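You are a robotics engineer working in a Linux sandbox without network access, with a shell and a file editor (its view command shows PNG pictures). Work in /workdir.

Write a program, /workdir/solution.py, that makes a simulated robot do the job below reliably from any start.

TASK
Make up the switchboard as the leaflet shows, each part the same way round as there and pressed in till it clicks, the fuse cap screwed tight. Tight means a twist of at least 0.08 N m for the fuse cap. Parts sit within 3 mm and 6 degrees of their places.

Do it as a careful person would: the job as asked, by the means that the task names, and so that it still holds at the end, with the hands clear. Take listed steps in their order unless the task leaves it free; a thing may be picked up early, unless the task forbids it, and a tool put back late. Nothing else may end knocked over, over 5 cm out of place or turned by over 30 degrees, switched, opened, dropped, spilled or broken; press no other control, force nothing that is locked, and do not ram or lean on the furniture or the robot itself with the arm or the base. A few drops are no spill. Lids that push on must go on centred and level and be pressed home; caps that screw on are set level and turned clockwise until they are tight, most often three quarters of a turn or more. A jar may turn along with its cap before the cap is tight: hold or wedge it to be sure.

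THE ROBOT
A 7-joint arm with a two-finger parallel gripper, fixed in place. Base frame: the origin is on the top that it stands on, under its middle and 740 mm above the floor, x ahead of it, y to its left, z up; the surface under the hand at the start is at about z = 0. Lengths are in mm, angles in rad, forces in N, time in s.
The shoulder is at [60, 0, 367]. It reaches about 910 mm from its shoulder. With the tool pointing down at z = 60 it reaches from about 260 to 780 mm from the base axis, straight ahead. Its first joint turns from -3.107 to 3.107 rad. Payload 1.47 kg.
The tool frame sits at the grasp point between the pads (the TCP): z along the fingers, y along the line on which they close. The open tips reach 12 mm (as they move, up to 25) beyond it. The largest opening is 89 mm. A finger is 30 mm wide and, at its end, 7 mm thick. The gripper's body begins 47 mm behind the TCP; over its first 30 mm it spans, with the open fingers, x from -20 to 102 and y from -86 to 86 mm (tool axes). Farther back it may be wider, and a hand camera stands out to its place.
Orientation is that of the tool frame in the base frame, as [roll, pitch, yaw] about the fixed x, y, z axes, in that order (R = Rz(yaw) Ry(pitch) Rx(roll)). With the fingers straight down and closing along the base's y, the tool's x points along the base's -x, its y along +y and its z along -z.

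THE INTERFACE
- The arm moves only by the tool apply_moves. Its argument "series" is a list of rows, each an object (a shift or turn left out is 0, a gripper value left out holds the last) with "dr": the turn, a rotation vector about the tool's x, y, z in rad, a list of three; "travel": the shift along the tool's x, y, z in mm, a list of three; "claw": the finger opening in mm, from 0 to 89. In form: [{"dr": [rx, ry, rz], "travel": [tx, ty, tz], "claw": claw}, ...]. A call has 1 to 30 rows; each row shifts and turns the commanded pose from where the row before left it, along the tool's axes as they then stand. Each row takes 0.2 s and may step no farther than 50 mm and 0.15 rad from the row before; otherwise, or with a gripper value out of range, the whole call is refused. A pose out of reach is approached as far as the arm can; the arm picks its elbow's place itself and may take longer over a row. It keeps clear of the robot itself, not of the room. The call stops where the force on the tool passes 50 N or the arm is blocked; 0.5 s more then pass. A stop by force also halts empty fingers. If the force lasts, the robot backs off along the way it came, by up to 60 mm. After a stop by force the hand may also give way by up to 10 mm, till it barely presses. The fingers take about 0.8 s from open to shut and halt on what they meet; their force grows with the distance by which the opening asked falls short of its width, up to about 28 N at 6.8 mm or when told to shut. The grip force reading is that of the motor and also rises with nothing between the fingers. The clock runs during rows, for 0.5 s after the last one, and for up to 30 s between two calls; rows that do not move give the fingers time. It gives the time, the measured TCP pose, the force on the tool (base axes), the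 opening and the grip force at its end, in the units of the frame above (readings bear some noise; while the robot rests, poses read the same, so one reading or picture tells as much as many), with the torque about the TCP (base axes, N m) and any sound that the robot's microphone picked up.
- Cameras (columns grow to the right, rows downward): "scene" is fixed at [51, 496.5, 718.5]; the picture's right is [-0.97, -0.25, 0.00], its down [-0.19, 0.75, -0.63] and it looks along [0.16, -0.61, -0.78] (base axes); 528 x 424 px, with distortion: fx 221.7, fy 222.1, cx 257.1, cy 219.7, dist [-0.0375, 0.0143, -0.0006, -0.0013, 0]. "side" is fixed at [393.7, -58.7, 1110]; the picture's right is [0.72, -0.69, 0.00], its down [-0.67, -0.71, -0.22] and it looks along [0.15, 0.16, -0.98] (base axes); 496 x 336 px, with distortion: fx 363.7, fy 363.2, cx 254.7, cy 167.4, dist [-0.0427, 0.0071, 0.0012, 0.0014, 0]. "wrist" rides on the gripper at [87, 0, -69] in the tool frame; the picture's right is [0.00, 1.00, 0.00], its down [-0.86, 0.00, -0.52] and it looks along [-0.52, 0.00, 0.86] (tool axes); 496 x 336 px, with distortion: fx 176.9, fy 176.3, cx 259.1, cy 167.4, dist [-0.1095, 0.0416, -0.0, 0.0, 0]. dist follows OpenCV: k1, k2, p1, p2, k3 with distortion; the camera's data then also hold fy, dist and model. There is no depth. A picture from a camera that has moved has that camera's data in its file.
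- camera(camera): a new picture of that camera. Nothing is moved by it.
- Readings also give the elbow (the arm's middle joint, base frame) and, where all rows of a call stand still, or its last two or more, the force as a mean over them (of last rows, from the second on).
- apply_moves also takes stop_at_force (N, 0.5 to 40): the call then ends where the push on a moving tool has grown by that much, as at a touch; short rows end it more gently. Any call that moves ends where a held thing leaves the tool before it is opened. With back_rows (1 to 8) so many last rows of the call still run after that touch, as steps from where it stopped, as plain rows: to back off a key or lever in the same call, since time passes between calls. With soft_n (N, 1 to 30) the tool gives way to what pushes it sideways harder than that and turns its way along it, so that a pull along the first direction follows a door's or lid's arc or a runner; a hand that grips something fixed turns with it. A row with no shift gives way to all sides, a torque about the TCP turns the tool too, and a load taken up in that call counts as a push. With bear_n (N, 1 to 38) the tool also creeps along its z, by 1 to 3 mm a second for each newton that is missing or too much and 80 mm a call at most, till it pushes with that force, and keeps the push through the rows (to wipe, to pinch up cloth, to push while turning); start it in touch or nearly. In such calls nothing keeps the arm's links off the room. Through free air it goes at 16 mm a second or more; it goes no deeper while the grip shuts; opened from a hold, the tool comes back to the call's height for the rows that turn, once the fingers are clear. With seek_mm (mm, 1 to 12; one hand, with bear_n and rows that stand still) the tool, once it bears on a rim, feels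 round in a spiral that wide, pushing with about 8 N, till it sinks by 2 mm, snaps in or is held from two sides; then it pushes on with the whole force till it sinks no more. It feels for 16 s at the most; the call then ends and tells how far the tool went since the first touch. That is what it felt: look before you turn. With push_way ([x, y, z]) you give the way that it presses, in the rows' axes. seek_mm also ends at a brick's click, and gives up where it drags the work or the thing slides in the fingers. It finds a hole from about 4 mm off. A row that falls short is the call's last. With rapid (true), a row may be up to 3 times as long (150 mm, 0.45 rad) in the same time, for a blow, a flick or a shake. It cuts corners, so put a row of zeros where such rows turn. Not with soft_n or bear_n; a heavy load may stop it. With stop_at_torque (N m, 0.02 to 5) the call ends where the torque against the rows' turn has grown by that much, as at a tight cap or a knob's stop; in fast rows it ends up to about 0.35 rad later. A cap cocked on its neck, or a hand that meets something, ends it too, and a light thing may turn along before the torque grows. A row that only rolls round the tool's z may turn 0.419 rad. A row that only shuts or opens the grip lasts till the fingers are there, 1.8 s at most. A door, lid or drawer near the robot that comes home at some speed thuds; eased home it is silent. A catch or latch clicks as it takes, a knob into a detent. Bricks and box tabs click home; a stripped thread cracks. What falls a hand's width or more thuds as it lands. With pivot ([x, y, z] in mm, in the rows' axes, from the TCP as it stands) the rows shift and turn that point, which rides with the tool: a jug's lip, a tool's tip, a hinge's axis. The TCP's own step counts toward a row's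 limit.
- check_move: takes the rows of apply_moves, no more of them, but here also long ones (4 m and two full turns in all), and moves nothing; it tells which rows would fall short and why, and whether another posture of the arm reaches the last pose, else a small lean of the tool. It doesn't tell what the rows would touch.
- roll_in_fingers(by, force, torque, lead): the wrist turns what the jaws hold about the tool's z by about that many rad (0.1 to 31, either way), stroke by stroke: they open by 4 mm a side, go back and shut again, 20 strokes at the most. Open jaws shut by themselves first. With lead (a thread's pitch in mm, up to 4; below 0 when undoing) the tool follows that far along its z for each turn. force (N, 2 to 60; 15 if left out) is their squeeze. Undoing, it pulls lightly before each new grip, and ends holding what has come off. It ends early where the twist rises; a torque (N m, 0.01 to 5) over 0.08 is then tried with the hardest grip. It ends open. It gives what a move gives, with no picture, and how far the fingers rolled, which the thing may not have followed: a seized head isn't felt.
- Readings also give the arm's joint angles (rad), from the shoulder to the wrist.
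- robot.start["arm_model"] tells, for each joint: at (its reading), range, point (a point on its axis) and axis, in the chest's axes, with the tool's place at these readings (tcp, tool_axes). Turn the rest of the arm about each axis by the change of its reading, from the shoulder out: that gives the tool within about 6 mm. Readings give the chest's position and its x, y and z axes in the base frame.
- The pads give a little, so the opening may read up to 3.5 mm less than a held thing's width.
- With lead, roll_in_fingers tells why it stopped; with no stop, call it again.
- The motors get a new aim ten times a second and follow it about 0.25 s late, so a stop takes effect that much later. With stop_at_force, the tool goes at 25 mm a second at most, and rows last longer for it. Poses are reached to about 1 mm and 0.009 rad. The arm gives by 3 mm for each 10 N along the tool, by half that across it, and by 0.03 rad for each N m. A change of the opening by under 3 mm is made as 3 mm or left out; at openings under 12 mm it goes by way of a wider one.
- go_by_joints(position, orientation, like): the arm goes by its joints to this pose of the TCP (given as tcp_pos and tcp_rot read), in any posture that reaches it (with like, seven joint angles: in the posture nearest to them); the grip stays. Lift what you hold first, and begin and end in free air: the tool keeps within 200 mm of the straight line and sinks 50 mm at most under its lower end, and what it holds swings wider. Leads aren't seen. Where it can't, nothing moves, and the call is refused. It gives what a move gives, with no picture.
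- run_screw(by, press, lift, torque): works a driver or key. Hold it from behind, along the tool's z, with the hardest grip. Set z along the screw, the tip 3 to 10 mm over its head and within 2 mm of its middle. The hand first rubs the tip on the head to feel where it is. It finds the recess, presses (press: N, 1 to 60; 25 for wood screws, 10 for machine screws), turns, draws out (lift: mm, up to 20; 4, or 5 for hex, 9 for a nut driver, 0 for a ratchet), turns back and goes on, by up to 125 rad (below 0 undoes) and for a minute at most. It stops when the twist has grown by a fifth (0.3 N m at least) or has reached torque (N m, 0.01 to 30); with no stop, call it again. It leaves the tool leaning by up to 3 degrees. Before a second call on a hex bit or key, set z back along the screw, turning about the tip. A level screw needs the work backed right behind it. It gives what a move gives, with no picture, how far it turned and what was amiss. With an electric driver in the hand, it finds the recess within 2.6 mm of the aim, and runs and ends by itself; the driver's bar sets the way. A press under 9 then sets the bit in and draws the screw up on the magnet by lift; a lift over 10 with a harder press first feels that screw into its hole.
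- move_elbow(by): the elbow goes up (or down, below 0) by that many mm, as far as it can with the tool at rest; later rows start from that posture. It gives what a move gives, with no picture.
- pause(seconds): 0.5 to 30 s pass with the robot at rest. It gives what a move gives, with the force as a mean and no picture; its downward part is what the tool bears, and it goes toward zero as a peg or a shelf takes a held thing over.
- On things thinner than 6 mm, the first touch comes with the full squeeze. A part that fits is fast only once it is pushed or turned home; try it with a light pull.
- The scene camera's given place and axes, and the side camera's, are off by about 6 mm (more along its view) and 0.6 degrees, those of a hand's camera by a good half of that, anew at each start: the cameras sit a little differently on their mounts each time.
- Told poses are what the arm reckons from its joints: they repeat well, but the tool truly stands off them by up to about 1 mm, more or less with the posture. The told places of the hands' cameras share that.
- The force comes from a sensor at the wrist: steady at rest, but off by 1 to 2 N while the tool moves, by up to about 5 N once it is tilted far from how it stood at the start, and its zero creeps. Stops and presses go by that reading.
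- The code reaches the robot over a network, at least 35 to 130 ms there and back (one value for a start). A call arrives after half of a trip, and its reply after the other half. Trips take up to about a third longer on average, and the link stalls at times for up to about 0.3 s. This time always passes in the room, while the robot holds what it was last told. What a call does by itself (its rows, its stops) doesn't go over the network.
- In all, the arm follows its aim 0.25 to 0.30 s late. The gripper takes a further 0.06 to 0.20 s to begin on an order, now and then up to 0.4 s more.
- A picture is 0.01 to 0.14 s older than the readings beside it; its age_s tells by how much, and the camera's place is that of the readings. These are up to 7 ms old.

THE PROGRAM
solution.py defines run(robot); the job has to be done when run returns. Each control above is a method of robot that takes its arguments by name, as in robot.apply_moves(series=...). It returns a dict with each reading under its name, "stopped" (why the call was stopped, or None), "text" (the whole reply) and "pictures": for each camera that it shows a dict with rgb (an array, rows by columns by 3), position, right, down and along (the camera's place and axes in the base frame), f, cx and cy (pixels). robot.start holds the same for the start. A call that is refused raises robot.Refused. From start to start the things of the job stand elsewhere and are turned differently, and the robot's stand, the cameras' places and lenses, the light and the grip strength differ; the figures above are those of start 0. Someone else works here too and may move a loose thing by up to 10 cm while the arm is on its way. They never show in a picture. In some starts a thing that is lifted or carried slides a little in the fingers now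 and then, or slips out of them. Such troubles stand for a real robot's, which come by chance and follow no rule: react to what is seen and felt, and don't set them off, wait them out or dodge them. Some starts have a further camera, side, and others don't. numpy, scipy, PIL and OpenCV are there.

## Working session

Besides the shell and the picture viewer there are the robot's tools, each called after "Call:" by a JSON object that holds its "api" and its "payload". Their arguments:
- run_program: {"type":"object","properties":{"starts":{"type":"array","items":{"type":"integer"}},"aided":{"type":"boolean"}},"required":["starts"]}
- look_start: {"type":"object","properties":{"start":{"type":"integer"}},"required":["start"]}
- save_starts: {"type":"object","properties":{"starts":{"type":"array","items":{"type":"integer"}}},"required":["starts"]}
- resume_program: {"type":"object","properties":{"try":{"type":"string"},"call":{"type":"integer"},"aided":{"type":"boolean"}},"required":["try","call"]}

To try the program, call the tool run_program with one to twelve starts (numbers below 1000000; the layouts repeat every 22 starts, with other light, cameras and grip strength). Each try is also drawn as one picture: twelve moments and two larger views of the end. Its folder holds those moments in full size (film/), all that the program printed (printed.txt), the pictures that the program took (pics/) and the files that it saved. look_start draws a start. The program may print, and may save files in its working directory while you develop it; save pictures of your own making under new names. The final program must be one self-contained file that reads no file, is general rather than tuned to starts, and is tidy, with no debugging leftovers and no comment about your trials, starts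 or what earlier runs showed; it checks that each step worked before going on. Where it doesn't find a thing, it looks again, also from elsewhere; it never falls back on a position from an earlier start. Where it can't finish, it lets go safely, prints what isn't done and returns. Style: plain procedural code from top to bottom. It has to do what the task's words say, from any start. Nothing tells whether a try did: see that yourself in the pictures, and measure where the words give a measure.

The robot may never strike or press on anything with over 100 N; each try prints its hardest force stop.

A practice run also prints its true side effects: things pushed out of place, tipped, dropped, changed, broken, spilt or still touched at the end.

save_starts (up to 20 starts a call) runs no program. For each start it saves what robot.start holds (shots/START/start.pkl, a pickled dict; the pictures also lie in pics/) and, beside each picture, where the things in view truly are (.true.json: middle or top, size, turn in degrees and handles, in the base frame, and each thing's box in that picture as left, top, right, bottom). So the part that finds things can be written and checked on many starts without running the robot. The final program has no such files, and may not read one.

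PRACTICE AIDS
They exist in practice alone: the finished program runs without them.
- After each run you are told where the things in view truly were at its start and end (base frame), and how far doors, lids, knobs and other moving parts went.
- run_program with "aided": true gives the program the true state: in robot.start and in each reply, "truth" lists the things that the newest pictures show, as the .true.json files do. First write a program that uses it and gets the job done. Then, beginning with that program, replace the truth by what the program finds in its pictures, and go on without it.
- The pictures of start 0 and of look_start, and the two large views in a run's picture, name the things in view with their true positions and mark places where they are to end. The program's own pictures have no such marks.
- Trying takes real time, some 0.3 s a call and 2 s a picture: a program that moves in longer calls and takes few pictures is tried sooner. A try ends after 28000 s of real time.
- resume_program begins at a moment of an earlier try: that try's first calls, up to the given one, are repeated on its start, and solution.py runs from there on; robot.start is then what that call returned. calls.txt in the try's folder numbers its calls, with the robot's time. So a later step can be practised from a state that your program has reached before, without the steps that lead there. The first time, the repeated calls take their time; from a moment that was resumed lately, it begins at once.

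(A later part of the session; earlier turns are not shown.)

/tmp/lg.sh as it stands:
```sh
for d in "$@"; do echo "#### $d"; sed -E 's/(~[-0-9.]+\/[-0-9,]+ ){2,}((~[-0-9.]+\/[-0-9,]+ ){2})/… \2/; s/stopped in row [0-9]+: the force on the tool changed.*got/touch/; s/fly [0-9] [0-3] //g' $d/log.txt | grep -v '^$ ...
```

```bash
cd /workdir; for d in runs/019_*; do echo "## $d $(grep -c '^take' $d/log.txt) takes"; W=260 bash /tmp/lg.sh $d | grep -E 'LOST|SLID|hunt|gone|closer|NO PLAN|refused|stop:|heard|seek|grasp False|moved ([3-9]|[1-9][0-9]+)\.|out of reach|\{\}' | grep -v 'face plate' | cut -c1-220; done
```

```text
## runs/019_start22 23 takes
#12 inspect neutral bar {}
hunt neutral bar
#32 grip 0.50 0.53  [-0.1  1.3 -0.2] [ 0. -1. -0.] board 0.74 [ 0.  -0.4] 0.00 floor -1.5 probe 21.3 True seek 8.4 [ 0.9 -1.4] … ~5.7/-4,-3,13 ~3.0/-2,-1,9 click
#35 grip 0.58 0.59  [-0.7 -0.1  0.4] [ 0. -0. -0.] board 0.72 [ 0.1 -0.5] -0.15 floor -1.5 probe 20.4 True seek 14.0 [-0.3 -0.3] … ~3.2/-2,-0,9 ~1.8/-2,-1,11 click
#47 grip 0.57 0.56  [-0.6  0.2  0.6] [-0.  1.  0.] board 0.82 [ 0.1 -0.4] -0.21 floor -1.5 probe 20.4 True seek 13.9 [-0.8  0.2] … ~4.0/-3,-0,9 ~2.5/-2,-0,9 click
fly 2 -2 #53 grip 0.66 0.65  [ 1.8  0.1 -1.6] [0. 1. 1.] board 0.88 [ 0.2 -0.1] -0.36 floor -1.5 probe 20.3 True seek 1.1 [-0.6 -0.6] … ~2.3/-4,-1,14 ~1.5/-5,-2,17 click
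#56 grip 0.61 0.62  [ 0.2 -0.2 -0.6] [ 0. -1.  0.] board 0.88 [ 0.7 -0.2] -0.16 floor -1.5 probe 20.6 True seek 1.6 [-0.4 -0.4] … ~2.7/-6,-2,16 ~1.8/-6,-3,19 click
#59 grip 0.76 0.76  [ 0.3  0.7 -0.2] [0. 1. 0.] board 0.98 [ 0.4 -0.2] -0.07 floor -1.5 probe 21.0 True seek 1.5 [ 0.4 -0.7] … ~2.5/-6,-2,15 ~1.6/-6,-2,17 click
#69 grip 0.37 0.44  [ 6.8  0.2 -0.2] [ 0. 14. -0.] board 0.71 [0.8 0.4] -0.04 floor 7.0 probe 20.0 True seek 13.8 [0.2 0.2] … ~0.5/-1,-0,5 ~0.3/-1,-0,6 no click
#77 grip 0.49 0.60  [0.  0.2 0.5] [ 0.  2. -0.] board 0.74 [1.3 0.1] 0.00 floor -1.5 probe 22.9 True seek 0.9 [-0.6 -0.8] ~2.3/-2,-1,6 no click
#83 grip 0.52 0.57  [0.3 0.4 0.3] [-2.  4.  0.] board 0.84 [0.5 0.4] -0.09 floor -1.5 probe 6.8 True seek 1.9 [-1.2 -1.1] thumb … ~4.0/-4,-2,16 ~3.2/-5,-2,17 click
[stop: the twist at the wrist rose to the torque asked for] : 0.349 strokes: 2 stopped: the twist at the wrist rose to the torque asked for [432.2 246.9 106.6]
## runs/019_start23 23 takes
#25 grip 0.61 0.58  [-0.3  0.4 -0.1] [0. 1. 0.] board 0.72 [-0.5 -0.3] -0.17 floor -1.5 probe 19.8 True seek 7.4 [0.2 0.4] … ~3.0/-2,0,9 ~1.7/-2,1,11 click
#28 grip 0.57 0.58  [-0.3  0.2 -0.3] [ 0. -0.  0.] board 0.76 [-0.1 -0.7] -0.05 floor -1.5 probe 20.4 True seek 8.1 [ 0.4 -0.5] … ~4.6/-4,1,11 ~1.8/-1,0,9 click
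#34 grip 0.57 0.58  [-0.6 -0.   0.7] [ 0. -0. -1.] board 0.79 [ 0.1 -0.5] -0.15 floor -1.5 probe 20.1 True seek 13.6 [-1.4  0.4] … ~2.9/-2,1,10 ~1.3/-2,1,11 click
#37 grip 0.60 0.62  [0.  0.2 0.4] [0. 1. 0.] board 0.86 [-0.4 -0.7] -0.00 floor -1.5 probe 21.1 True seek 13.8 [-0.4  0.1] … ~3.0/-2,1,9 ~1.8/-0,1,9 click
#40 grip 0.59 0.62  [-0.4 -0.5  0.6] [ 0.  2. -0.] board 0.78 [-0.4 -0.6] 0.07 floor -1.0 probe 20.5 True seek 14.0 [-0.1  0.4] … ~2.8/-2,1,10 ~1.3/-2,1,10 click
#46 grip 0.50 0.54  [ 0.8 -0.9 -1.5] [1. 1. 0.] board 0.88 [ 0.2 -0. ] -0.01 floor -1.5 probe 19.6 True seek 0.9 [-0.5 -0.1] … ~1.9/-6,2,15 ~0.8/-5,2,15 click
fly 1 -4 #49 grip 0.65 0.62  [ 1.8  0.3 -0.5] [0. 0. 0.] board 0.81 [0.5 0.3] -0.12 floor -1.5 probe 21.4 True seek 1.9 [-1.1 -0.4] … ~2.9/-5,2,17 ~1.9/-5,3,17 click
#60 grip 0.76 0.76  [-0.2 -0.3 -0.1] [0. 0. 0.] board 0.94 [0.3 0.5] 0.05 floor -1.5 probe 20.4 True seek 1.5 [-0.1 -0. ] … ~2.5/-6,2,15 ~1.8/-6,2,17 click
#70 grip 0.63 0.64  [-0.6 -0.1  1.3] [0. 1. 0.] board 0.82 [0.8 0.7] -0.07 floor 6.5 probe 20.4 True seek 14.2 [-0.6 -0.3] … ~0.9/-2,1,7 ~0.4/-2,1,9 no click
#74 grip 0.74 0.74  [-0.   0.7 -0.3] [-0.  0.  0.] floor 7.5 probe 9.8 True seek 7.6 [-0.8 -0.2] thumb … ~3.7/-6,1,20 ~2.9/-6,2,23 click
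#78 grip 0.44 0.58  [ 1.  -0.8 -0.1] [-0.  3. -0.] board 0.76 [0.9 0.3] 0.37 floor -0.5 probe 22.2 True seek 0.1 [-0.6 -0.4] … ~0.5/-2,0,4 ~0.4/-3,0,7 no click
[stop: the twist at the wrist rose to the torque asked for] : 0.367 strokes: 2 stopped: the twist at the wrist rose to the torque asked for [481.5 -59.7 106.2]
## runs/019_start25 27 takes
#31 grip 0.55 0.53  [-2.5 -0.4  1.5] [ 0. -2.  1.] board 0.83 [ 1.1 -0.2] -0.25 floor -1.5 probe 20.3 True seek 7.6 [1.1 0.4] … ~5.8/-2,3,12 ~3.0/-2,1,9 click
#34 grip 0.55 0.58  [-2.4  0.   2. ] [ 0. -0.  1.] board 0.83 [ 1.  -0.2] -0.24 floor -1.5 probe 21.4 True seek 13.7 [-0.3 -0.3] … ~3.8/-1,2,10 ~2.4/-2,2,10 click
#37 grip 0.57 0.59  [-1.3 -0.   1.9] [ 0.  0. -0.] board 0.83 [ 0.6 -0.2] -0.31 floor -1.5 probe 20.1 True seek 13.7 [-0.4  1.1] … ~3.9/-1,2,10 ~2.4/-1,2,10 click
#52 grip 0.38 0.39  [ 0.5 -1.  -0. ] [1. 1. 1.] board 0.84 [-0.   0.4] -0.26 floor -1.5 probe 19.8 True seek 1.4 [ 0.6 -1.6] … ~2.3/-4,6,14 ~1.6/-2,5,16 click
#61 grip 0.56 0.57  [-0.1  0.4 -0.1] [ 0. -1.  1.] board 0.78 [-0.3 -0.5] -0.16 floor -1.5 probe 20.1 True seek 1.2 [-0.7  0.3] … ~2.4/-3,4,15 ~1.4/-2,5,17 click
#67 grip 0.66 0.64  [ 0.  -0.5  0.6] [0. 1. 1.] board 0.85 [ 0.2 -0.7] -0.08 floor -1.5 probe 19.9 True seek 1.2 [0.6 0.3] … ~2.2/-2,5,16 ~1.4/-3,6,19 click
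#70 grip 0.60 0.59  [-0.4  0.2  1.5] [ 0.  1. -0.] board 0.91 [ 0.3 -0.4] -0.01 floor 7.0 probe 20.2 True seek 13.3 [-0.1 -0.2] ~3.8/-0,1,3 ~1.1/-0,1,3 ~-0.0/-1,2,6 no click
#83 grip 0.93 0.93  [0.  0.3 0.9] [-0.  0.  0.] floor 7.5 probe 11.2 True seek 8.8 [-1.2  0.8] thumb … ~2.9/-4,4,21 ~1.9/-2,5,21 click
#87 grip 0.55 0.59  [ 0.5 -0.1  0.5] [ 0.  1. -0.] board 0.66 [1.1 0.7] -0.02 floor -0.5 probe 24.1 True seek 0.8 [ 0.6 -0.8] ~1.2/-1,2,5 ~1.1/-2,2,8 no click
#93 grip 0.38 0.51  [-1.5 -0.7  2.5] [-1.  3. -0.] board 0.81 [0.3 1.1] 0.01 floor -1.5 probe 7.5 True seek 1.5 [-1.4  0.5] thumb … ~3.5/-3,5,16 ~2.4/-3,4,17 click
    moved 15.0 94.5° t0
[stop: the twist at the wrist rose to the torque asked for] : 0.367 strokes: 2 stopped: the twist at the wrist rose to the torque asked for [ 297.7 -280.5  104.1]
## runs/019_start27 23 takes
#28 grip 0.50 0.53  [-1.  -0.2 -0.6] [ 0. -0.  0.] board 0.68 [-0.2 -0.3] -0.27 floor -1.0 probe 20.3 True seek 8.5 [0.5 0.1] … ~4.7/-4,1,14 ~1.5/-2,1,10 click
#34 grip 0.56 0.56  [-0.4 -0.5  0.8] [0. 0. 0.] board 0.76 [ 0.2 -0.3] -0.14 floor -1.0 probe 20.8 True seek 14.1 [-0.9 -0.2] … ~2.6/-1,0,9 ~1.5/-1,1,10 click
    moved 3.5 20.2° t20 true light switch e[1.1 0.9] yaw -0 tilt 21 foot -2
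#42 grip 0.52 0.56  [ 4.1  1.3 -1.5] [-0.  7. -0.] board 0.75 [ 0.2 -0.1] -0.23 floor -1.0 probe 20.6 True seek 14.4 [-0.3  0. ] … ~3.2/-2,1,9 ~1.4/-2,1,9 click
#45 grip 0.53 0.54  [-0.6 -0.2  1. ] [ 0.  0. -0.] board 0.87 [0.5 0.2] 0.00 floor -1.5 probe 20.7 True seek 13.7 [-1.1  0.1] … ~3.8/-2,1,9 ~1.3/-2,1,10 click
#53 grip 0.49 0.49  [ 0.6 -0.4 -0.2] [1. 0. 0.] board 0.97 [0.4 0.1] -0.01 floor -1.5 probe 20.4 True seek 2.5 [-1.3 -0.8] … ~3.2/-5,2,14 ~2.1/-5,2,16 click
fly 1 -3 #56 grip 0.59 0.61  [ 0.3 -0.5 -0.5] [-0.  0.  0.] board 0.88 [ 0.  -0.3] -0.12 floor -1.5 probe 20.3 True seek 1.3 [-0.2 -0.2] … ~2.4/-5,1,14 ~1.4/-6,2,18 click
#59 grip 0.57 0.58  [-0.4 -0.4 -0.4] [ 0. -1.  0.] board 0.82 [0.4 0.1] -0.23 floor -1.5 probe 21.2 True seek 1.9 [-0.3 -1. ] … ~3.0/-5,2,16 ~2.1/-6,3,20 click
#62 grip 0.75 0.75  [ 0.2 -0.4 -0.6] [0. 0. 0.] board 0.92 [0.4 0.2] 0.03 floor -1.0 probe 20.2 True seek 1.5 [0.2 0. ] … ~1.8/-6,2,15 ~0.9/-5,2,15 click
#72 grip 0.58 0.60  [-0.7  0.4  1.2] [-0.  1.  0.] board 0.81 [1.4 0.7] -0.13 floor 7.0 probe 21.3 True seek 13.9 [-1.3  0. ] … ~0.5/-2,1,7 ~0.1/-2,2,9 no click
#76 grip 0.71 0.71  [-0.  -0.2 -0.6] [0. 0. 0.] floor 7.5 probe 11.6 True seek 8.7 [-7.1  0.2] thumb … ~8.4/-8,2,24 ~8.4/-8,2,27 no click
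#78 grip 0.78 0.78 SLID [-0.2  0.2  0.9] [-0.  1.  0.] floor 7.5 probe 9.6 False thumb … ~8.5/-8,2,25 ~8.5/-7,1,26 no click
## runs/019_start28 23 takes
#25 grip 0.52 0.51  [-0.1  0.4  1. ] [0. 2. 1.] board 0.83 [0.2 0.1] -0.30 floor -1.5 probe 19.9 True seek 8.4 [ 1.3 -0.4] … ~2.9/-2,1,10 ~1.3/-2,-0,11 click
#28 grip 0.57 0.59  [-3.  -0.3  1. ] [ 0. -2.  0.] board 0.79 [0.2 0.3] -0.31 floor -1.0 probe 20.5 True seek 7.3 [0.4 0.4] … ~2.4/-3,-1,9 ~0.9/-3,-1,9 click
#37 grip 0.58 0.61  [-1.8 -0.5  2. ] [ 0.  0. -0.] board 0.77 [-0.   0.8] -0.37 floor -1.5 probe 20.4 True seek 13.7 [-0.4 -0. ] … ~7.1/-4,1,14 ~2.8/-2,0,9 click
[stop: the held thing left the tool; the commanded pose is now the measured one] [heard: thud] LOST bell push 0.0
hunt bell push
#50 grip 0.26 0.59 SLID [-0.4 -0.2  2.4] [ 1. -2.  1.] board 0.83 [-1.2  0.9] 0.07 floor -1.5 probe 22.0 True seek 2.5 [1.8 0.3] … ~3.5/-4,2,14 ~2.5/-6,1,17 click
#71 grip 0.58 0.61  [-1.1  1.   2. ] [0. 0. 1.] board 0.85 [1.  0.5] -0.05 floor 7.0 probe 20.4 True seek 13.9 [-0.6  0.2] ~5.0/-1,0,3 ~1.3/-2,1,3 ~0.4/-2,1,5 no click
#75 grip 0.91 0.91  [0.  0.2 0.6] [0. 0. 0.] floor 8.0 probe 12.5 True seek 8.2 [-0.7 -1.2] thumb … ~3.5/-6,2,20 ~2.6/-7,2,23 click
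[stop: the twist at the wrist rose to the torque asked for] : 0.367 strokes: 2 stopped: the twist at the wrist rose to the torque asked for [480.8 -58.5 104.4]
## runs/019_start30 25 takes
#12 inspect neutral bar {}
hunt neutral bar
#32 grip 0.56 0.56  [ 0.4  0.3 -0.5] [ 0.  0. -0.] board 0.86 [ 0.4 -0.5] -0.22 floor -1.5 probe 19.9 True seek 8.8 [-1.   1.6] … ~2.6/-1,-1,10 ~1.3/-1,-1,10 click
#38 grip 0.45 0.56  [7.  0.1 0.5] [-0. 13.  1.] board 0.87 [-0.5  0.4] -0.30 floor -1.0 probe 20.7 True seek 14.0 [0.7 0.7] … ~2.6/-2,-1,9 ~1.1/-2,-1,10 click
grasp False [-0.2 -0.1 19.1] 54.7 of 45.0
#45 grip 0.57 0.57  [ 4.6  0.9 -1. ] [-0.  9. -0.] board 0.91 [0.  0.8] -0.11 floor -1.5 probe 20.7 True seek 13.6 [-0.3 -0. ] … ~3.9/-1,-1,9 ~1.8/-2,-0,10 click
#51 grip 0.44 0.51  [ 0.8  1.1 -0.7] [0. 1. 0.] board 1.00 [-0.1  0.7] -0.16 floor -1.0 probe 20.1 True seek 1.7 [0.1 0.2] … ~2.2/-4,-2,14 ~1.2/-5,-2,16 click
#54 grip 0.52 0.59  [ 3.5  2.1 -2.2] [-0.  2. -0.] board 0.92 [ 0.1 -0. ] -0.23 floor -1.5 probe 21.0 True seek 1.7 [-0.1  0.8] … ~2.8/-4,-3,16 ~2.0/-5,-3,17 click
#62 grip 0.67 0.66  [-0.7  0.1 -0.2] [-0. -1.  0.] board 0.85 [ 0.4 -0.2] -0.14 floor -1.5 probe 20.5 True seek 2.1 [-0.1 -0. ] … ~3.1/-6,-2,16 ~2.2/-6,-2,19 click
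#64 inspect charger {}
hunt charger
#69 grip 0.74 0.74  [-0.3  0.6  0.4] [-0.  1.  1.] board 0.78 [ 0.6 -0.4] -0.03 floor -1.5 probe 20.0 True seek 1.5 [-1.7 -0.2] … ~2.5/-5,-2,15 ~1.5/-4,-1,16 click
#71 inspect power switch {}
#77 grip 0.56 0.60  [-0.8  1.2  0.7] [-0.  1.  1.] board 0.83 [ 0.3 -0.6] -0.06 floor 7.5 probe 20.3 True seek 13.3 [-0.2  0.8] ~3.9/-2,-0,3 ~0.6/-1,0,3 ~0.2/-1,0,4 no click
hunt power switch
#84 grip 0.57 0.58  [-0.4  0.3  1.1] [-0.  0.  0.] board 0.79 [ 1.2 -0.4] -0.09 floor 7.0 probe 21.0 True seek 14.1 [-0.8 -0.1] … ~0.5/-2,-0,5 ~0.1/-2,-0,6 no click
#92 grip 0.35 0.47  [-2.5 -0.3  7.3] [  0. -10.  -0.] board 0.67 [1.7 0.1] -0.18 floor -1.0 probe 22.6 True seek 0.1 [-0.7  0. ] ~1.1/-0,-1,2 ~1.0/-2,-2,6 no click
#98 grip 0.49 0.59  [-1.6  0.7  1.8] [-1.  3.  0.] board 0.87 [0.5 0.3] -0.11 floor -1.5 probe 6.4 True seek 1.8 [-0.  0.] thumb … ~4.1/-6,-2,16 ~3.3/-6,-3,18 click
[stop: the twist at the wrist rose to the torque asked for] : 0.367 strokes: 2 stopped: the twist at the wrist rose to the torque asked for [431.9 248.  104.5]
## runs/019_start31 27 takes
closer [-321.  -74.   19.]
hunt earth bar
#33 grip 0.56 0.55  [ 0.4 -0.5  0.1] [0. 1. 1.] board 0.73 [0.6 0.8] -0.13 floor -1.5 probe 20.3 True seek 13.6 [0.9 0.2] … ~3.2/-2,1,10 ~1.5/-2,1,10 click
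#42 grip 0.31 0.39  [ 4.9  0.7 -0.9] [-0.  9.  0.] board 0.77 [0.8 0.4] -0.03 floor -1.5 probe 19.8 True seek 8.5 [-0.5  0.5] … ~3.4/-2,0,10 ~1.9/-1,-1,10 click
#48 grip 0.43 0.43  [-2.5  0.1  2.3] [ 0. -0. -0.] board 0.81 [-0.5  1.1] -0.08 floor -1.5 probe 19.8 True seek 9.5 [ 0.6 -0.6] … ~3.2/-3,1,9 ~1.9/-2,-0,9 click
#51 grip 0.53 0.52  [-1.4  0.   2.5] [0. 1. 0.] board 0.78 [-0.5  1. ] 0.05 floor -1.5 probe 20.6 True seek 13.8 [ 0.2 -0. ] … ~4.1/-2,1,10 ~2.7/-2,1,9 click
#57 grip 0.42 0.42  [ 0.3 -0.1  0.1] [1. 1. 0.] board 0.95 [-0.4  1.3] 0.11 floor -1.5 probe 20.4 True seek 1.5 [-0.1 -0. ] … ~2.5/-4,1,16 ~1.5/-7,2,19 click
#63 grip 0.57 0.56  [ 0.5 -0.5 -0.2] [ 0.  1. -0.] board 0.71 [-0.2  0.2] 0.19 floor -1.5 probe 20.1 True seek 1.4 [-1.2  0.7] ~2.7/-2,0,8 ~2.7/-3,-1,13 ~1.8/-3,-0,14 click
#71 grip 0.53 0.54  [-1.3 -0.4  0.5] [-0. -0.  0.] board 0.78 [-1.1  0.5] 0.00 floor -1.0 probe 19.7 True seek 1.7 [ 0.8 -0.7] … ~2.3/-4,0,15 ~1.3/-5,3,18 click
#77 grip 0.52 0.54  [-0.4 -0.3  2.3] [0. 3. 0.] board 0.82 [0.3 0.4] 0.19 floor 7.5 probe 20.3 True seek 13.9 [-0.2  1. ] … ~0.5/-2,0,6 ~0.1/-2,-1,7 no click
    moved 3.8 7.4° t21 true power switch e[-2.5  0.6] yaw 1 tilt 22 foot -2
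#85 inspect power switch {}
hunt power switch
#86 #87 #88 closer [  91. -183.    7.]
#92 grip 0.55 0.56  [-0.9 -0.2  1.7] [0. 1. 0.] board 0.81 [2.5 0.7] 0.11 floor 7.0 probe 21.7 True seek 14.4 [-1.9  0.1] … ~0.5/-2,-0,6 ~-0.2/-1,1,7 no click
#100 grip 0.67 0.68  [-0.8 -0.2 -0.6] [-0. -0.  0.] board 0.65 [2.1 1.2] -0.16 floor -1.5 probe 22.6 True seek -0.2 [-0.3 -2.3] ~1.4/-1,0,4 ~1.3/-2,0,7 no click
#102 inspect knob {}
hunt knob
#106 inspect knob {}
hunt knob
#110 inspect knob {}
hunt knob
    moved 13.5 54.5° t0
#119 grip 0.49 0.60  [-2.1 -0.5  2.7] [-1.  3. -0.] board 0.80 [0.7 1.9] -0.13 floor -1.5 probe 7.2 True seek 1.5 [-0.1  0.9] thumb … ~3.8/-4,1,16 ~2.7/-6,1,18 click
[stop: the twist at the wrist rose to the torque asked for] : 0.349 strokes: 2 stopped: the twist at the wrist rose to the torque asked for [409.2  12.1 103.4]
## runs/019_start33 35 takes
#32 grip 0.55 0.56  [-0.4  1.1  0.1] [0. 0. 1.] board 0.74 [-0.  -0.3] -0.37 floor -1.5 probe 20.5 True seek 13.9 [-1.1  0.2] … ~3.6/-0,2,10 ~1.5/-0,1,10 click
#35 grip 0.45 0.47  [-1.7  1.  -0.1] [-0. -3.  1.] board 0.75 [-0.3 -0.3] 0.06 floor -1.5 probe 20.5 True seek 6.9 [ 0.2 -1.3] … ~5.4/-2,4,13 ~2.5/-1,1,9 click
#41 grip 0.51 0.53  [-2.2  1.   1.7] [-0. -0. -0.] board 0.79 [-0.1 -0.6] -0.34 floor -1.5 probe 20.4 True seek 13.9 [-0.3  0.8] … ~3.6/-1,2,10 ~2.3/0,1,9 click
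#47 grip 0.52 0.50  [-1.4  1.   1.5] [-0.  0. -0.] board 0.79 [-0.5 -0.7] -0.36 floor -1.5 probe 20.4 True seek 13.9 [-0.4  1. ] … ~4.3/-1,1,9 ~2.7/-1,1,9 click
#50 grip 0.51 0.52  [-1.1  1.1  0.9] [ 0. -1.  0.] board 0.83 [-0.2 -0.7] -0.11 floor -1.5 probe 20.5 True seek 13.9 [-1.1  1.1] … ~3.1/-1,1,9 ~1.5/-1,2,11 click
#56 grip 0.47 0.48  [ 0.8  0.2 -0.3] [ 1.  1. -0.] board 0.92 [-0.5 -0.3] -0.27 floor -1.5 probe 21.4 True seek 1.5 [-0.4  0.5] … ~2.6/-2,4,12 ~1.7/-2,4,14 click
#59 grip 0.63 0.63  [ 0.5  0.1 -1.3] [-0. -0. -0.] board 0.73 [-0.8  0.5] -0.26 floor -1.5 probe 20.6 True seek 1.4 [1.2 0.2] ~2.6/-2,2,7 ~2.4/-1,3,10 ~1.5/-2,3,13 click
#62 grip 0.61 0.60  [-1.  -0.  -0.3] [-0. -1.  0.] board 0.93 [-0.4 -0.1] -0.30 floor -1.5 probe 20.5 True seek 1.9 [0.2 0.1] ~3.1/-1,3,8 ~3.0/-2,4,13 ~1.8/-2,4,15 click
#68 grip 0.49 0.57  [-0.6  1.4  1. ] [0. 1. 0.] board 0.96 [-0.4 -0.2] -0.34 floor 7.0 probe 20.3 True seek 7.3 [0.9 0.8] no click
    moved 8.8 19.2° t82 true power switch e[-0.2  3.8] yaw -6 tilt 85 foot -2
    moved 5.0 14.9° t97 true power switch e[-0.7  5.5] yaw -180 tilt 85 foot -2
    moved 4.7 14.8° t82 true power switch e[-0.4  2.6] yaw 4 tilt 85 foot -2
    moved 4.4 13.4° t96 true power switch e[-0.9  5.5] yaw 178 tilt 85 foot -2
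    moved 4.6 13.3° t83 true power switch e[-0.6  2.5] yaw 1 tilt 85 foot -2
#97 grip 0.60 0.61  [-1.1  0.9  0.9] [ 0.  0. -0.] board 0.98 [ 0.8 -0.2] -0.32 floor 6.5 probe 20.3 True seek 13.6 [-0.2  0.5] … ~0.6/0,2,6 ~0.3/-0,2,7 no click
#101 grip 0.84 0.84  [-0.2  1.1 -0.3] [-0.  0. -0.] floor 6.5 probe 11.1 True seek 6.7 [-2.1  1.7] thumb … ~3.3/-2,5,20 ~2.6/-4,4,20 click
#105 grip 0.63 0.63  [-0.7  0.3  0.2] [0. 0. 0.] board 0.70 [1.1 0.4] 0.24 floor -1.0 probe 23.1 True seek 0.3 [-0.1 -1.4] ~1.2/-1,1,5 ~1.1/-2,2,7 no click
#111 grip 0.49 0.62  [-0.6  1.2  1.2] [-1.  4. -0.] board 0.91 [0.2 0.5] 0.13 floor -1.5 probe 6.5 True seek 2.2 [-0.4  0.6] thumb … ~4.0/-2,4,15 ~3.1/-2,6,18 click
    moved 19.2 180.0° t179
    moved 3.6 1.6° t0
[stop: the twist at the wrist rose to the torque asked for] : 0.541 strokes: 2 stopped: the twist at the wrist rose to the torque asked for [ 298.6 -281.4  104.2]
## runs/019_start34 0 takes
## runs/019_start35 29 takes
#25 grip 0.56 0.55  [ 0.7  0.3 -0.5] [0. 1. 1.] board 0.76 [-0.3 -0.6] -0.15 floor -1.5 probe 19.6 True seek 7.7 [ 0.1 -0.3] … ~3.6/-3,0,10 ~2.1/-2,2,10 click
#31 grip 0.67 0.66  [-0.8  0.4  1.1] [-0. -1. -0.] board 0.79 [-0.  -0.1] -0.12 floor -1.5 probe 21.2 True seek 14.0 [-0.4  0.9] … ~6.7/-4,0,16 ~2.6/-2,0,9 click
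#34 grip 0.59 0.60  [-1.1  0.3  1.2] [-0. -0. -1.] board 0.81 [-0.2  0.4] -0.33 floor -1.5 probe 20.3 True seek 13.5 [-0.2  0.8] … ~2.7/-2,1,10 ~1.4/-0,0,10 click
fly 1 -4 [stop: the arm was blocked (hand on something outside); the commanded pose is now the measured one] #39 grip 0.66 0.70  [-1.   1.1  1. ] [-0.  1. -0.] set down [ 0.4 -0.2 -0.4] touch
[stop: stopped in row 3: the arm was blocked (hand on something outside); the commanded pose is now the measured one] #40 inspect light switch {'light switch': 1.81, 'bell push': 1.78, 'power switch': 1.78}
fly 2 -10 [stop: the arm was blocked; the commanded pose is now the measured one] #41 inspect light switch {'light switch': 1.68, 'bell push': 1.57, 'power switch': 1.59}
#42 grip 0.65 0.65  [-0.9 -0.   0.9] [-0.  0.  0.] board 0.79 [-0.1  0. ] -0.29 floor -1.5 probe 20.5 True seek 13.5 [-0.6 -0.1] … ~3.5/-2,-0,9 ~1.7/-1,0,9 click
#45 grip 0.60 0.60  [-1.   0.3  0.9] [-0.  0.  0.] board 0.74 [0.3 0. ] -0.54 floor -1.5 probe 20.3 True seek 13.6 [-0.3  0.5] … ~4.0/-1,1,9 ~1.7/-3,2,11 click
grasp False [ 0.3 -0.1 19.9] 52.0 of 45.0
grasp False [-0.5  1.  19.3] 52.0 of 45.0
grasp False [ 0.5  0.4 20.3] 52.0 of 45.0
grasp False [-0.1  0.2 19.5] 52.0 of 45.0
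#55 grip 0.47 0.51  [ 0.6  0.6 -1.4] [ 1.  1. -0.] board 0.83 [0.2 0.1] -0.37 floor -1.5 probe 20.2 True seek 1.1 [-0.5  0.6] … ~2.4/-5,2,14 ~1.3/-8,3,18 click
fly 1 -4 #58 grip 0.60 0.64  [ 0.7  1.4 -0.6] [-0.  0.  0.] board 0.83 [ 0.2 -0. ] -0.36 floor -1.5 probe 20.1 True seek 1.4 [0.3 0.4] ~2.6/-3,1,8 ~2.6/-4,2,11 ~1.7/-4,1,13 click
#66 inspect power switch {}
#71 grip 0.63 0.63  [-0.4  0.9  0.1] [ 0.  0. -0.] board 0.71 [0.5 0.4] 0.06 floor 7.0 probe 20.7 True seek 14.5 [0.  0.4] … ~0.6/-1,0,4 ~0.3/-1,1,6 no click
hunt power switch
#78 grip 0.56 0.56  [0.3 0.4 1. ] [0. 2. 0.] board 0.93 [1.8 0.8] 0.11 floor 7.5 probe 22.0 True seek 13.7 [-1.7  0.3] … ~0.7/-2,0,3 ~0.2/-2,1,5 no click
#82 grip 0.74 0.74  [-0.   1.6 -0.5] [ 0.  0. -0.] floor 7.5 probe 12.0 True seek 9.0 [-4.4  0.1] thumb … ~8.2/-6,2,25 ~8.2/-9,3,30 no click
#86 grip 0.57 0.61  [-0.5  0.1  0.4] [ 0.  1. -0.] board 0.78 [ 1.1 -0. ] -0.21 floor -1.0 probe 21.3 True seek -0.1 [ 0.1 -0.5] ~0.9/-0,0,2 ~0.8/-1,0,4 ~0.8/-2,0,7 no click
#93 grip 0.54 0.63  [0.  0.2 1.2] [-2.  4.  0.] board 0.83 [0.2 0.3] 0.27 floor -1.5 probe 6.4 True seek 2.0 [-1.4  0.1] thumb … ~4.1/-5,1,17 ~3.1/-5,1,18 click
[stop: the twist at the wrist rose to the torque asked for] : 0.367 strokes: 2 stopped: the twist at the wrist rose to the torque asked for [480.9 -59.4 105.4]
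## runs/019_start40 30 takes
#12 inspect neutral bar {}
hunt neutral bar
#28 grip 0.67 0.67  [-0.3 -0.3 -0.3] [-0.  0.  0.] floor -1.5 probe 4.4 True seek 1.3 [ 1.1 -0.2] thumb … ~3.5/-7,2,18 ~2.6/-6,1,20 click
#32 grip 0.48 0.58  [-0.5  1.   3.1] [ 0. -0.  1.] board 0.72 [-0.1 -0.1] -0.53 floor -1.5 probe 23.8 True seek 12.2 [0.3 0.5] … ~6.5/-3,2,12 ~5.0/-2,2,12 click
#38 grip 0.59 0.62  [-1.   0.6 -0.1] [ 0. -1.  0.] board 0.71 [ 0.3 -0.1] 0.08 floor -1.5 probe 20.2 True seek 6.3 [-1.2  0.7] … ~3.5/-4,0,10 ~2.1/-2,-1,10 click
#41 grip 0.61 0.60  [-0.8 -0.3  0.6] [ 0. -1. -0.] board 0.74 [ 0.1 -0. ] 0.25 floor -1.5 probe 21.6 True seek 14.6 [0.  1.2] … ~7.1/-6,-0,17 ~3.0/-2,-0,10 click
#50 grip 0.62 0.62  [-2.1  0.3  1.5] [ 0. -0.  0.] board 0.83 [0.1 0.6] -0.03 floor -1.5 probe 20.5 True seek 14.1 [0.1 0.9] … ~7.1/-4,2,15 ~2.3/-1,0,9 click
#62 grip 0.58 0.58  [ 1.   0.2 -1.4] [ 0. -0. -0.] board 0.73 [-0.5  1.1] 0.12 floor -1.5 probe 22.0 True seek 1.1 [ 2.6 -0.6] ~2.4/-2,0,5 ~2.6/-3,0,10 ~1.3/-3,1,13 click
#69 grip 0.61 0.60  [-0.3 -0.1 -0.9] [ 0. -1.  1.] board 0.85 [-0.1  0.7] 0.06 floor -1.5 probe 20.0 True seek 1.0 [-0.7 -0.3] … ~2.2/-4,2,14 ~1.1/-6,1,17 click
[stop: the held thing left the tool; the commanded pose is now the measured one] [heard: thud] LOST charger 0.0
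hunt charger
[stop: stopped in row 3: the held thing left the tool; the commanded pose is now the measured one] LOST charger 22.5
hunt charger
#90 grip 0.65 0.72  [-1.9  0.1  2.5] [ 0. -2.  1.] board 0.96 [-0.1  0.4] 0.03 floor -1.5 probe 22.5 True seek 4.9 [0.4 0.2] … ~5.3/-3,1,11 ~3.9/-6,3,14 click
#100 grip 0.34 0.34  [ 0.4  0.8 -0.4] [-1. -1. -1.] board 0.69 [0.6 1.5] -0.13 floor 7.5 probe 23.8 True seek 16.8 [ 1.1 -0.3] … ~1.4/-4,1,14 ~-1.5/-3,1,11 no click
#108 grip 0.61 0.63  [-0.5  0.  -0.2] [ 0.  1. -0.] board 0.72 [1.1 0.7] -0.40 floor -1.5 probe 23.2 True seek 1.0 [-0.4 -0.1] ~2.3/-3,0,7 no click
#114 grip 0.47 0.54  [-0.3  0.6  0.9] [-1.  4. -0.] board 0.82 [0.4 1.1] -0.36 floor -1.5 probe 6.3 True seek 1.4 [ 0.5 -0.7] thumb … ~3.4/-5,2,15 ~2.8/-6,1,17 click
[stop: the twist at the wrist rose to the torque asked for] : 0.367 strokes: 2 stopped: the twist at the wrist rose to the torque asked for [443.4 -23.1 106.4]
## runs/019_start43 23 takes
#25 grip 0.54 0.54  [ 0.3  0.2 -0. ] [-0.  0.  0.] board 0.79 [ 0.2 -0.2] -0.20 floor -1.5 probe 20.5 True seek 13.1 [-0.9 -0.2] … ~2.3/-2,-0,9 ~1.0/-2,-2,10 click
#31 grip 0.63 0.63  [-1.   0.2  0.4] [ 0. -0. -1.] board 0.81 [ 0.2 -0.2] -0.28 floor -1.0 probe 19.9 True seek 7.4 [-0.5  0.7] … ~2.9/-2,-2,10 ~1.4/-2,-1,10 click
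#37 grip 0.56 0.55  [-0.9  0.4  0.3] [-0. -1. -0.] board 0.89 [0.3 0.2] -0.11 floor -1.5 probe 20.6 True seek 13.8 [-0.6  0. ] … ~3.0/-2,-1,9 ~2.5/-1,0,9 click
#43 grip 0.58 0.56  [-0.5  0.7  0.9] [ 0.  0. -0.] board 0.86 [1.1 0.4] -0.13 floor -1.5 probe 21.2 True seek 13.9 [-1.2  1.1] … ~7.1/-4,-3,15 ~1.7/-2,-2,10 click
#46 grip 0.52 0.54  [ 0.4  0.3 -1.9] [ 1. -0.  0.] board 1.00 [0.1 0.4] -0.06 floor -1.5 probe 20.4 True seek 0.7 [-0.5 -0.9] … ~1.8/-6,-2,17 ~0.8/-6,-4,19 click
#49 grip 0.57 0.58  [ 0.9 -0.1 -1. ] [0. 0. 0.] board 0.81 [0.3 0. ] -0.31 floor -1.5 probe 20.7 True seek 1.4 [-0.8 -0.5] … ~2.6/-4,-3,14 ~1.6/-4,-3,15 click
#52 grip 0.52 0.52  [ 0.5  0.9 -0.6] [ 0. -1.  0.] board 0.90 [0.3 0.1] -0.20 floor -1.5 probe 21.1 True seek 1.7 [-0.8  0.6] … ~2.7/-6,-3,16 ~2.1/-6,-3,18 click
#58 grip 0.53 0.53  [-0.3  1.1 -0. ] [-0.  1. -0.] board 0.95 [ 0.1 -0.3] -0.14 floor 7.0 probe 20.6 True seek 9.0 [-0.1 -0.2] ~1.3/-1,-1,2 ~0.4/-2,-1,5 ~0.2/-3,-1,6 no click
#65 grip 0.53 0.52  [-0.5  0.   0.9] [-0.  1. -0.] board 1.00 [ 0.9 -0.1] 0.10 floor 7.0 probe 20.1 True seek 14.3 [-0.4 -0.5] … ~0.9/0,-0,3 ~0.3/-1,-1,6 no click
#69 grip 0.73 0.73 SLID [-1.4  2.3  3.6] [-0. -2.  0.] floor 10.0 probe 9.2 False thumb … ~3.6/-5,-3,18 ~2.7/-6,-4,20 click
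#73 grip 0.27 0.39  [-2.1 -0.2  7.9] [-0. -8. -0.] board 0.75 [0.9 0.3] -0.18 floor -0.5 probe 22.8 True seek 0.3 [-0.5 -0.1] ~0.7/-0,-0,2 ~0.7/-1,-1,5 ~0.6/-2,-2,7 no click
#79 grip 0.21 0.54  [1.3 0.8 0.2] [-2.  4.  2.] board 0.78 [0.3 0.6] -0.11 floor -1.5 probe 7.0 True seek 6.8 [-1.8  1.2] floor -1.5 probe 7.3 True seek 1.9 [-0.4  1.4] thumb … ~4.2/-4,-2,14 ~2.9/-5,-3,17 click
[stop: the twist at the wrist rose to the torque asked for] : 0.367 strokes: 2 stopped: the twist at the wrist rose to the torque asked for [430.9 297.1 106.4]
```

```bash
cd /workdir; W=260 bash /tmp/lg.sh runs/019_start35 | sed -n '1,8p;/== 7/,/== 15/p'
```

```text
#### runs/019_start35
#0 kit match 85.99587
#1 #2 #3 box share 0.9889705882352942 [ 4.97585859e+02 -1.24491626e+02  5.44996038e-08] -0.7828743108237413
#4 #5 #6 #7 #8 #9 #10 #11 grid play 0 share 0.85
face plate play 0 share 0.87
camera [ 4.08  4.74  2.6  -0.12 -0.57 -0.14] [1.01 1.02 1.03] 19
grid -255,127 t0 | face plate 255,127 t0 | fuse 0,150 t0 | fan regulator -15,-114 t0 | charger 117,-148 t0 | socket -170,-73 t0 | light switch -435,32 t83 | power switch -218,5 t0 | light switch -165,5 t0 | bell push 271,5 t0 | light switch 218,5 t0 | socket 2
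== 0 neutral bar t=43.2 real 81
== 7 light switch t=324.4 real 602
#36 #37 inspect light switch {'light switch': 1.72, 'bell push': 1.68, 'power switch': 1.68}
    moved 1.5 1.1° t84 true light switch e[2.4 0.5] yaw 1 tilt 85 foot -2
take light switch stage 11 cost 1.2 lean 0 open 62
#38 inspect light switch {'light switch': 1.66, 'bell push': 1.56, 'power switch': 1.56}
    moved 0.3 1.2° t85 true light switch e[2.5 0.7] yaw -5 tilt 85 foot -2
grasp True [0.4 0.2 0.7] 44.9 of 45.0
fly 1 -4 [stop: the arm was blocked (hand on something outside); the commanded pose is now the measured one] #39 grip 0.66 0.70  [-1.   1.1  1. ] [-0.  1. -0.] set down [ 0.4 -0.2 -0.4] touch
[stop: stopped in row 3: the arm was blocked (hand on something outside); the commanded pose is now the measured one] #40 inspect light switch {'light switch': 1.81, 'bell push': 1.78, 'power switch': 1.78}
    moved 1.0 0.1° t0 true light switch e[-0.8  0.1] yaw 0 tilt 0 foot 12
take light switch fit cost -0.0 lean 0 open 62
fly 2 -10 [stop: the arm was blocked; the commanded pose is now the measured one] #41 inspect light switch {'light switch': 1.68, 'bell push': 1.57, 'power switch': 1.59}
    moved 1.2 0.1° t0 true light switch e[-0.1 -0.9] yaw 0 tilt 0 foot 12
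grasp True [-0.1  0.8  1. ] 45.2 of 45.0
#42 grip 0.65 0.65  [-0.9 -0.   0.9] [-0.  0.  0.] board 0.79 [-0.1  0. ] -0.29 floor -1.5 probe 20.5 True seek 13.5 [-0.6 -0.1] … ~3.5/-2,-0,9 ~1.7/-1,0,9 click
#43      true light switch e[-0.8 -0.7] yaw 1 tilt 0 foot 43
== 8 bell push t=411.5 real 694
take bell push fit cost 0.0 lean 0 open 62
#44 inspect bell push {'bell push': 1.64}
    moved 0.6 0.4° t0 true bell push e[-0.6  0.1] yaw -0 tilt 0 foot 12
grasp True [-0.3  0.8  0. ] 44.9 of 45.0
#45 grip 0.60 0.60  [-1.   0.3  0.9] [-0.  0.  0.] board 0.74 [0.3 0. ] -0.54 floor -1.5 probe 20.3 True seek 13.6 [-0.3  0.5] … ~4.0/-1,1,9 ~1.7/-3,2,11 click
#46      true bell push e[-0.1 -0.2] yaw -1 tilt 0 foot 43
== 9 fan regulator t=449.5 real 745
take fan regulator fit cost 0.3 lean 0 open 51
#47 inspect fan regulator {'fan regulator': 1.76, 'charger': 1.49, 'socket': 1.49}
    moved 0.5 0.1° t0 true fan regulator e[-0.7 -0.2] yaw 0 tilt 0 foot 12
grasp False [ 0.3 -0.1 19.9] 52.0 of 45.0
take fan regulator fit cost 0.8 lean 0 open 51
#48 inspect fan regulator {'fan regulator': 1.58, 'charger': 1.42, 'socket': 1.45}
    moved 1.2 0.1° t0 true fan regulator e[0.3 0.4] yaw 0 tilt 0 foot 12
grasp False [-0.5  1.  19.3] 52.0 of 45.0
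take fan regulator fit cost 2.5 lean 0 open 51
#49 inspect fan regulator {'fan regulator': 1.77, 'charger': 1.48, 'socket': 1.5}
    moved 1.1 0.3° t0 true fan regulator e[-0.5 -0. ] yaw 0 tilt 0 foot 12
grasp False [ 0.5  0.4 20.3] 52.0 of 45.0
take fan regulator fit cost 2.8 lean 0 open 51
#50 inspect fan regulator {'fan regulator': 1.7, 'charger': 1.46, 'socket': 1.49}
    moved 1.0 0.4° t0 true fan regulator e[0.2 0.1] yaw 0 tilt 0 foot 12
grasp False [-0.1  0.2 19.5] 52.0 of 45.0
take fan regulator stage 0 cost 0.3 lean 0 open 63
#51 inspect fan regulator {'fan regulator': 1.75, 'charger': 1.41, 'socket': 1.4}
    moved 0.9 0.0° t0 true fan regulator e[ 0.2 -0.8] yaw 0 tilt 0 foot 12
grasp True [-0.1 -0.   0.3] 46.1 of 46.5
#52 grip 0.37 0.36  [-0.8 -0.2 -1.5] [ 1. -4.  1.] set down [ 0.1 -0.1  0.5] touch
#53 inspect fan regulator {'fan regulator': 1.7, 'charger': 1.41, 'socket': 1.46}
    moved 0.6 0.3° t0 true fan regulator e[ 0.2 -0. ] yaw -0 tilt 0 foot 0
take fan regulator fit cost -0.3 lean 0 open 62
#54 inspect fan regulator {'fan regulator': 1.77, 'charger': 1.47, 'socket': 1.47}
    moved 1.1 0.5° t0 true fan regulator e[-0.4  0.7] yaw 0 tilt 0 foot 0
grasp True [-0.5  0.   0.1] 45.2 of 45.0
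#55 grip 0.47 0.51  [ 0.6  0.6 -1.4] [ 1.  1. -0.] board 0.83 [0.2 0.1] -0.37 floor -1.5 probe 20.2 True seek 1.1 [-0.5  0.6] … ~2.4/-5,2,14 ~1.3/-8,3,18 click
#56      true fan regulator e[-0.4 -0.3] yaw -0 tilt 0 foot 43
== 10 socket t=559.3 real 868
take socket fit cost -0.3 lean 0 open 62
#57 inspect socket {'socket': 1.83, 'charger': 1.29}
    moved 0.9 0.1° t0 true socket module e[-0.9  0. ] yaw -0 tilt 0 foot 12
grasp True [ 0.1 -0.8  0.9] 45.2 of 45.0
fly 1 -4 #58 grip 0.60 0.64  [ 0.7  1.4 -0.6] [-0.  0.  0.] board 0.83 [ 0.2 -0. ] -0.36 floor -1.5 probe 20.1 True seek 1.4 [0.3 0.4] ~2.6/-3,1,8 ~2.6/-4,2,11 ~1.7/-4,1,13 click
#59      true socket module e[-0.4  0.4] yaw -0 tilt 0 foot 43
== 11 socket t=609.5 real 979
take socket fit cost -0.2 lean 0 open 62
#60 inspect socket {'socket': 1.81, 'charger': 1.43}
    moved 0.7 0.3° t0 true socket module e[0.  0.3] yaw 0 tilt 0 foot 12
grasp True [-0.3 -0.3  0.3] 45.2 of 45.0
#61 grip 0.61 0.62  [-1.4  0.4 -0.6] [-0. -1. -0.] board 0.80 [0.6 0.5] 0.01 floor -1.5 probe 16.9 False … ~2.7/-4,1,17 ~1.7/-7,2,21 click
#62      true socket module e[-0.7 -0.3] yaw 0 tilt 0 foot 43
== 12 charger t=647.4 real 1079
take charger fit cost -0.2 lean 0 open 62
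#63 inspect charger {'charger': 1.73}
    moved 0.7 0.4° t0 true charger module e[-0.  -0.5] yaw -179 tilt 0 foot 0
grasp True [0.1 0.1 0.4] 44.9 of 45.0
#64 grip 0.77 0.77  [-0.2  0.6 -0.5] [-0.  0.  0.] board 0.96 [0.2 0.8] 0.06 floor -1.5 probe 16.6 False … ~2.6/-6,3,16 ~1.8/-6,2,18 click
#65      true charger module e[0.1 0.1] yaw -180 tilt 0 foot 43
== 13 power switch t=691.5 real 1159
take power switch fit cost 2.0 lean 0 open 62
#66 inspect power switch {}
take power switch stage 0 cost 0.4 lean 18 open 62
#67 inspect power switch {'power switch': 1.71}
    moved 0.6 0.0° t0 true power switch e[ 0.1 -0. ] yaw -0 tilt 0 foot 12
grasp True [ 0.8 -0.8  0.6] 44.9 of 45.0
#68 grip 0.44 0.45  [-1.6  0.   0.5] [-0. -1. -0.] set down [-0.1 -0.4  0.3] touch
#69 inspect power switch {'power switch': 1.71}
    moved 0.5 0.2° t0 true power switch e[0.1 0.1] yaw 1 tilt 0 foot 0
take power switch fit cost 2.0 lean 0 open 62
#70 inspect power switch {'power switch': 1.55}
    moved 0.8 0.3° t0 true power switch e[-0.6 -0.1] yaw 1 tilt 0 foot 0
grasp True [-0.1 -0.1  0.2] 45.2 of 45.0
#71 grip 0.63 0.63  [-0.4  0.9  0.1] [ 0.  0. -0.] board 0.71 [0.5 0.4] 0.06 floor 7.0 probe 20.7 True seek 14.5 [0.  0.4] … ~0.6/-1,0,4 ~0.3/-1,1,6 no click
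thumb … ~4.5/-2,0,10 ~2.6/-3,1,11 click
thumb lift -0.4
#72 board 0.93 [0.7 0.8] 0.05 #73      true power switch e[ 0.2 -0.7] yaw -1 tilt 1 foot 43
== 14 power switch t=775.7 real 1335
hunt power switch
#74 #75 #76 take power switch fit cost 2.0 lean 0 open 62
#77 inspect power switch {'power switch': 1.7}
    moved 0.8 0.7° t0 true power switch e[-0.9  0.2] yaw -1 tilt 0 foot 12
grasp True [-0.4  0.2 -0. ] 44.9 of 45.0
#78 grip 0.56 0.56  [0.3 0.4 1. ] [0. 2. 0.] board 0.93 [1.8 0.8] 0.11 floor 7.5 probe 22.0 True seek 13.7 [-1.7  0.3] … ~0.7/-2,0,3 ~0.2/-2,1,5 no click
thumb … ~4.8/-2,1,10 ~2.9/-2,1,10 click
thumb lift -0.1
#79 board 0.91 [2.8 0.7] 0.06 #80      true power switch e[ 2.1 -0.7] yaw -1 tilt 0 foot 43
== 15 face plate t=841.7 real 1486
```

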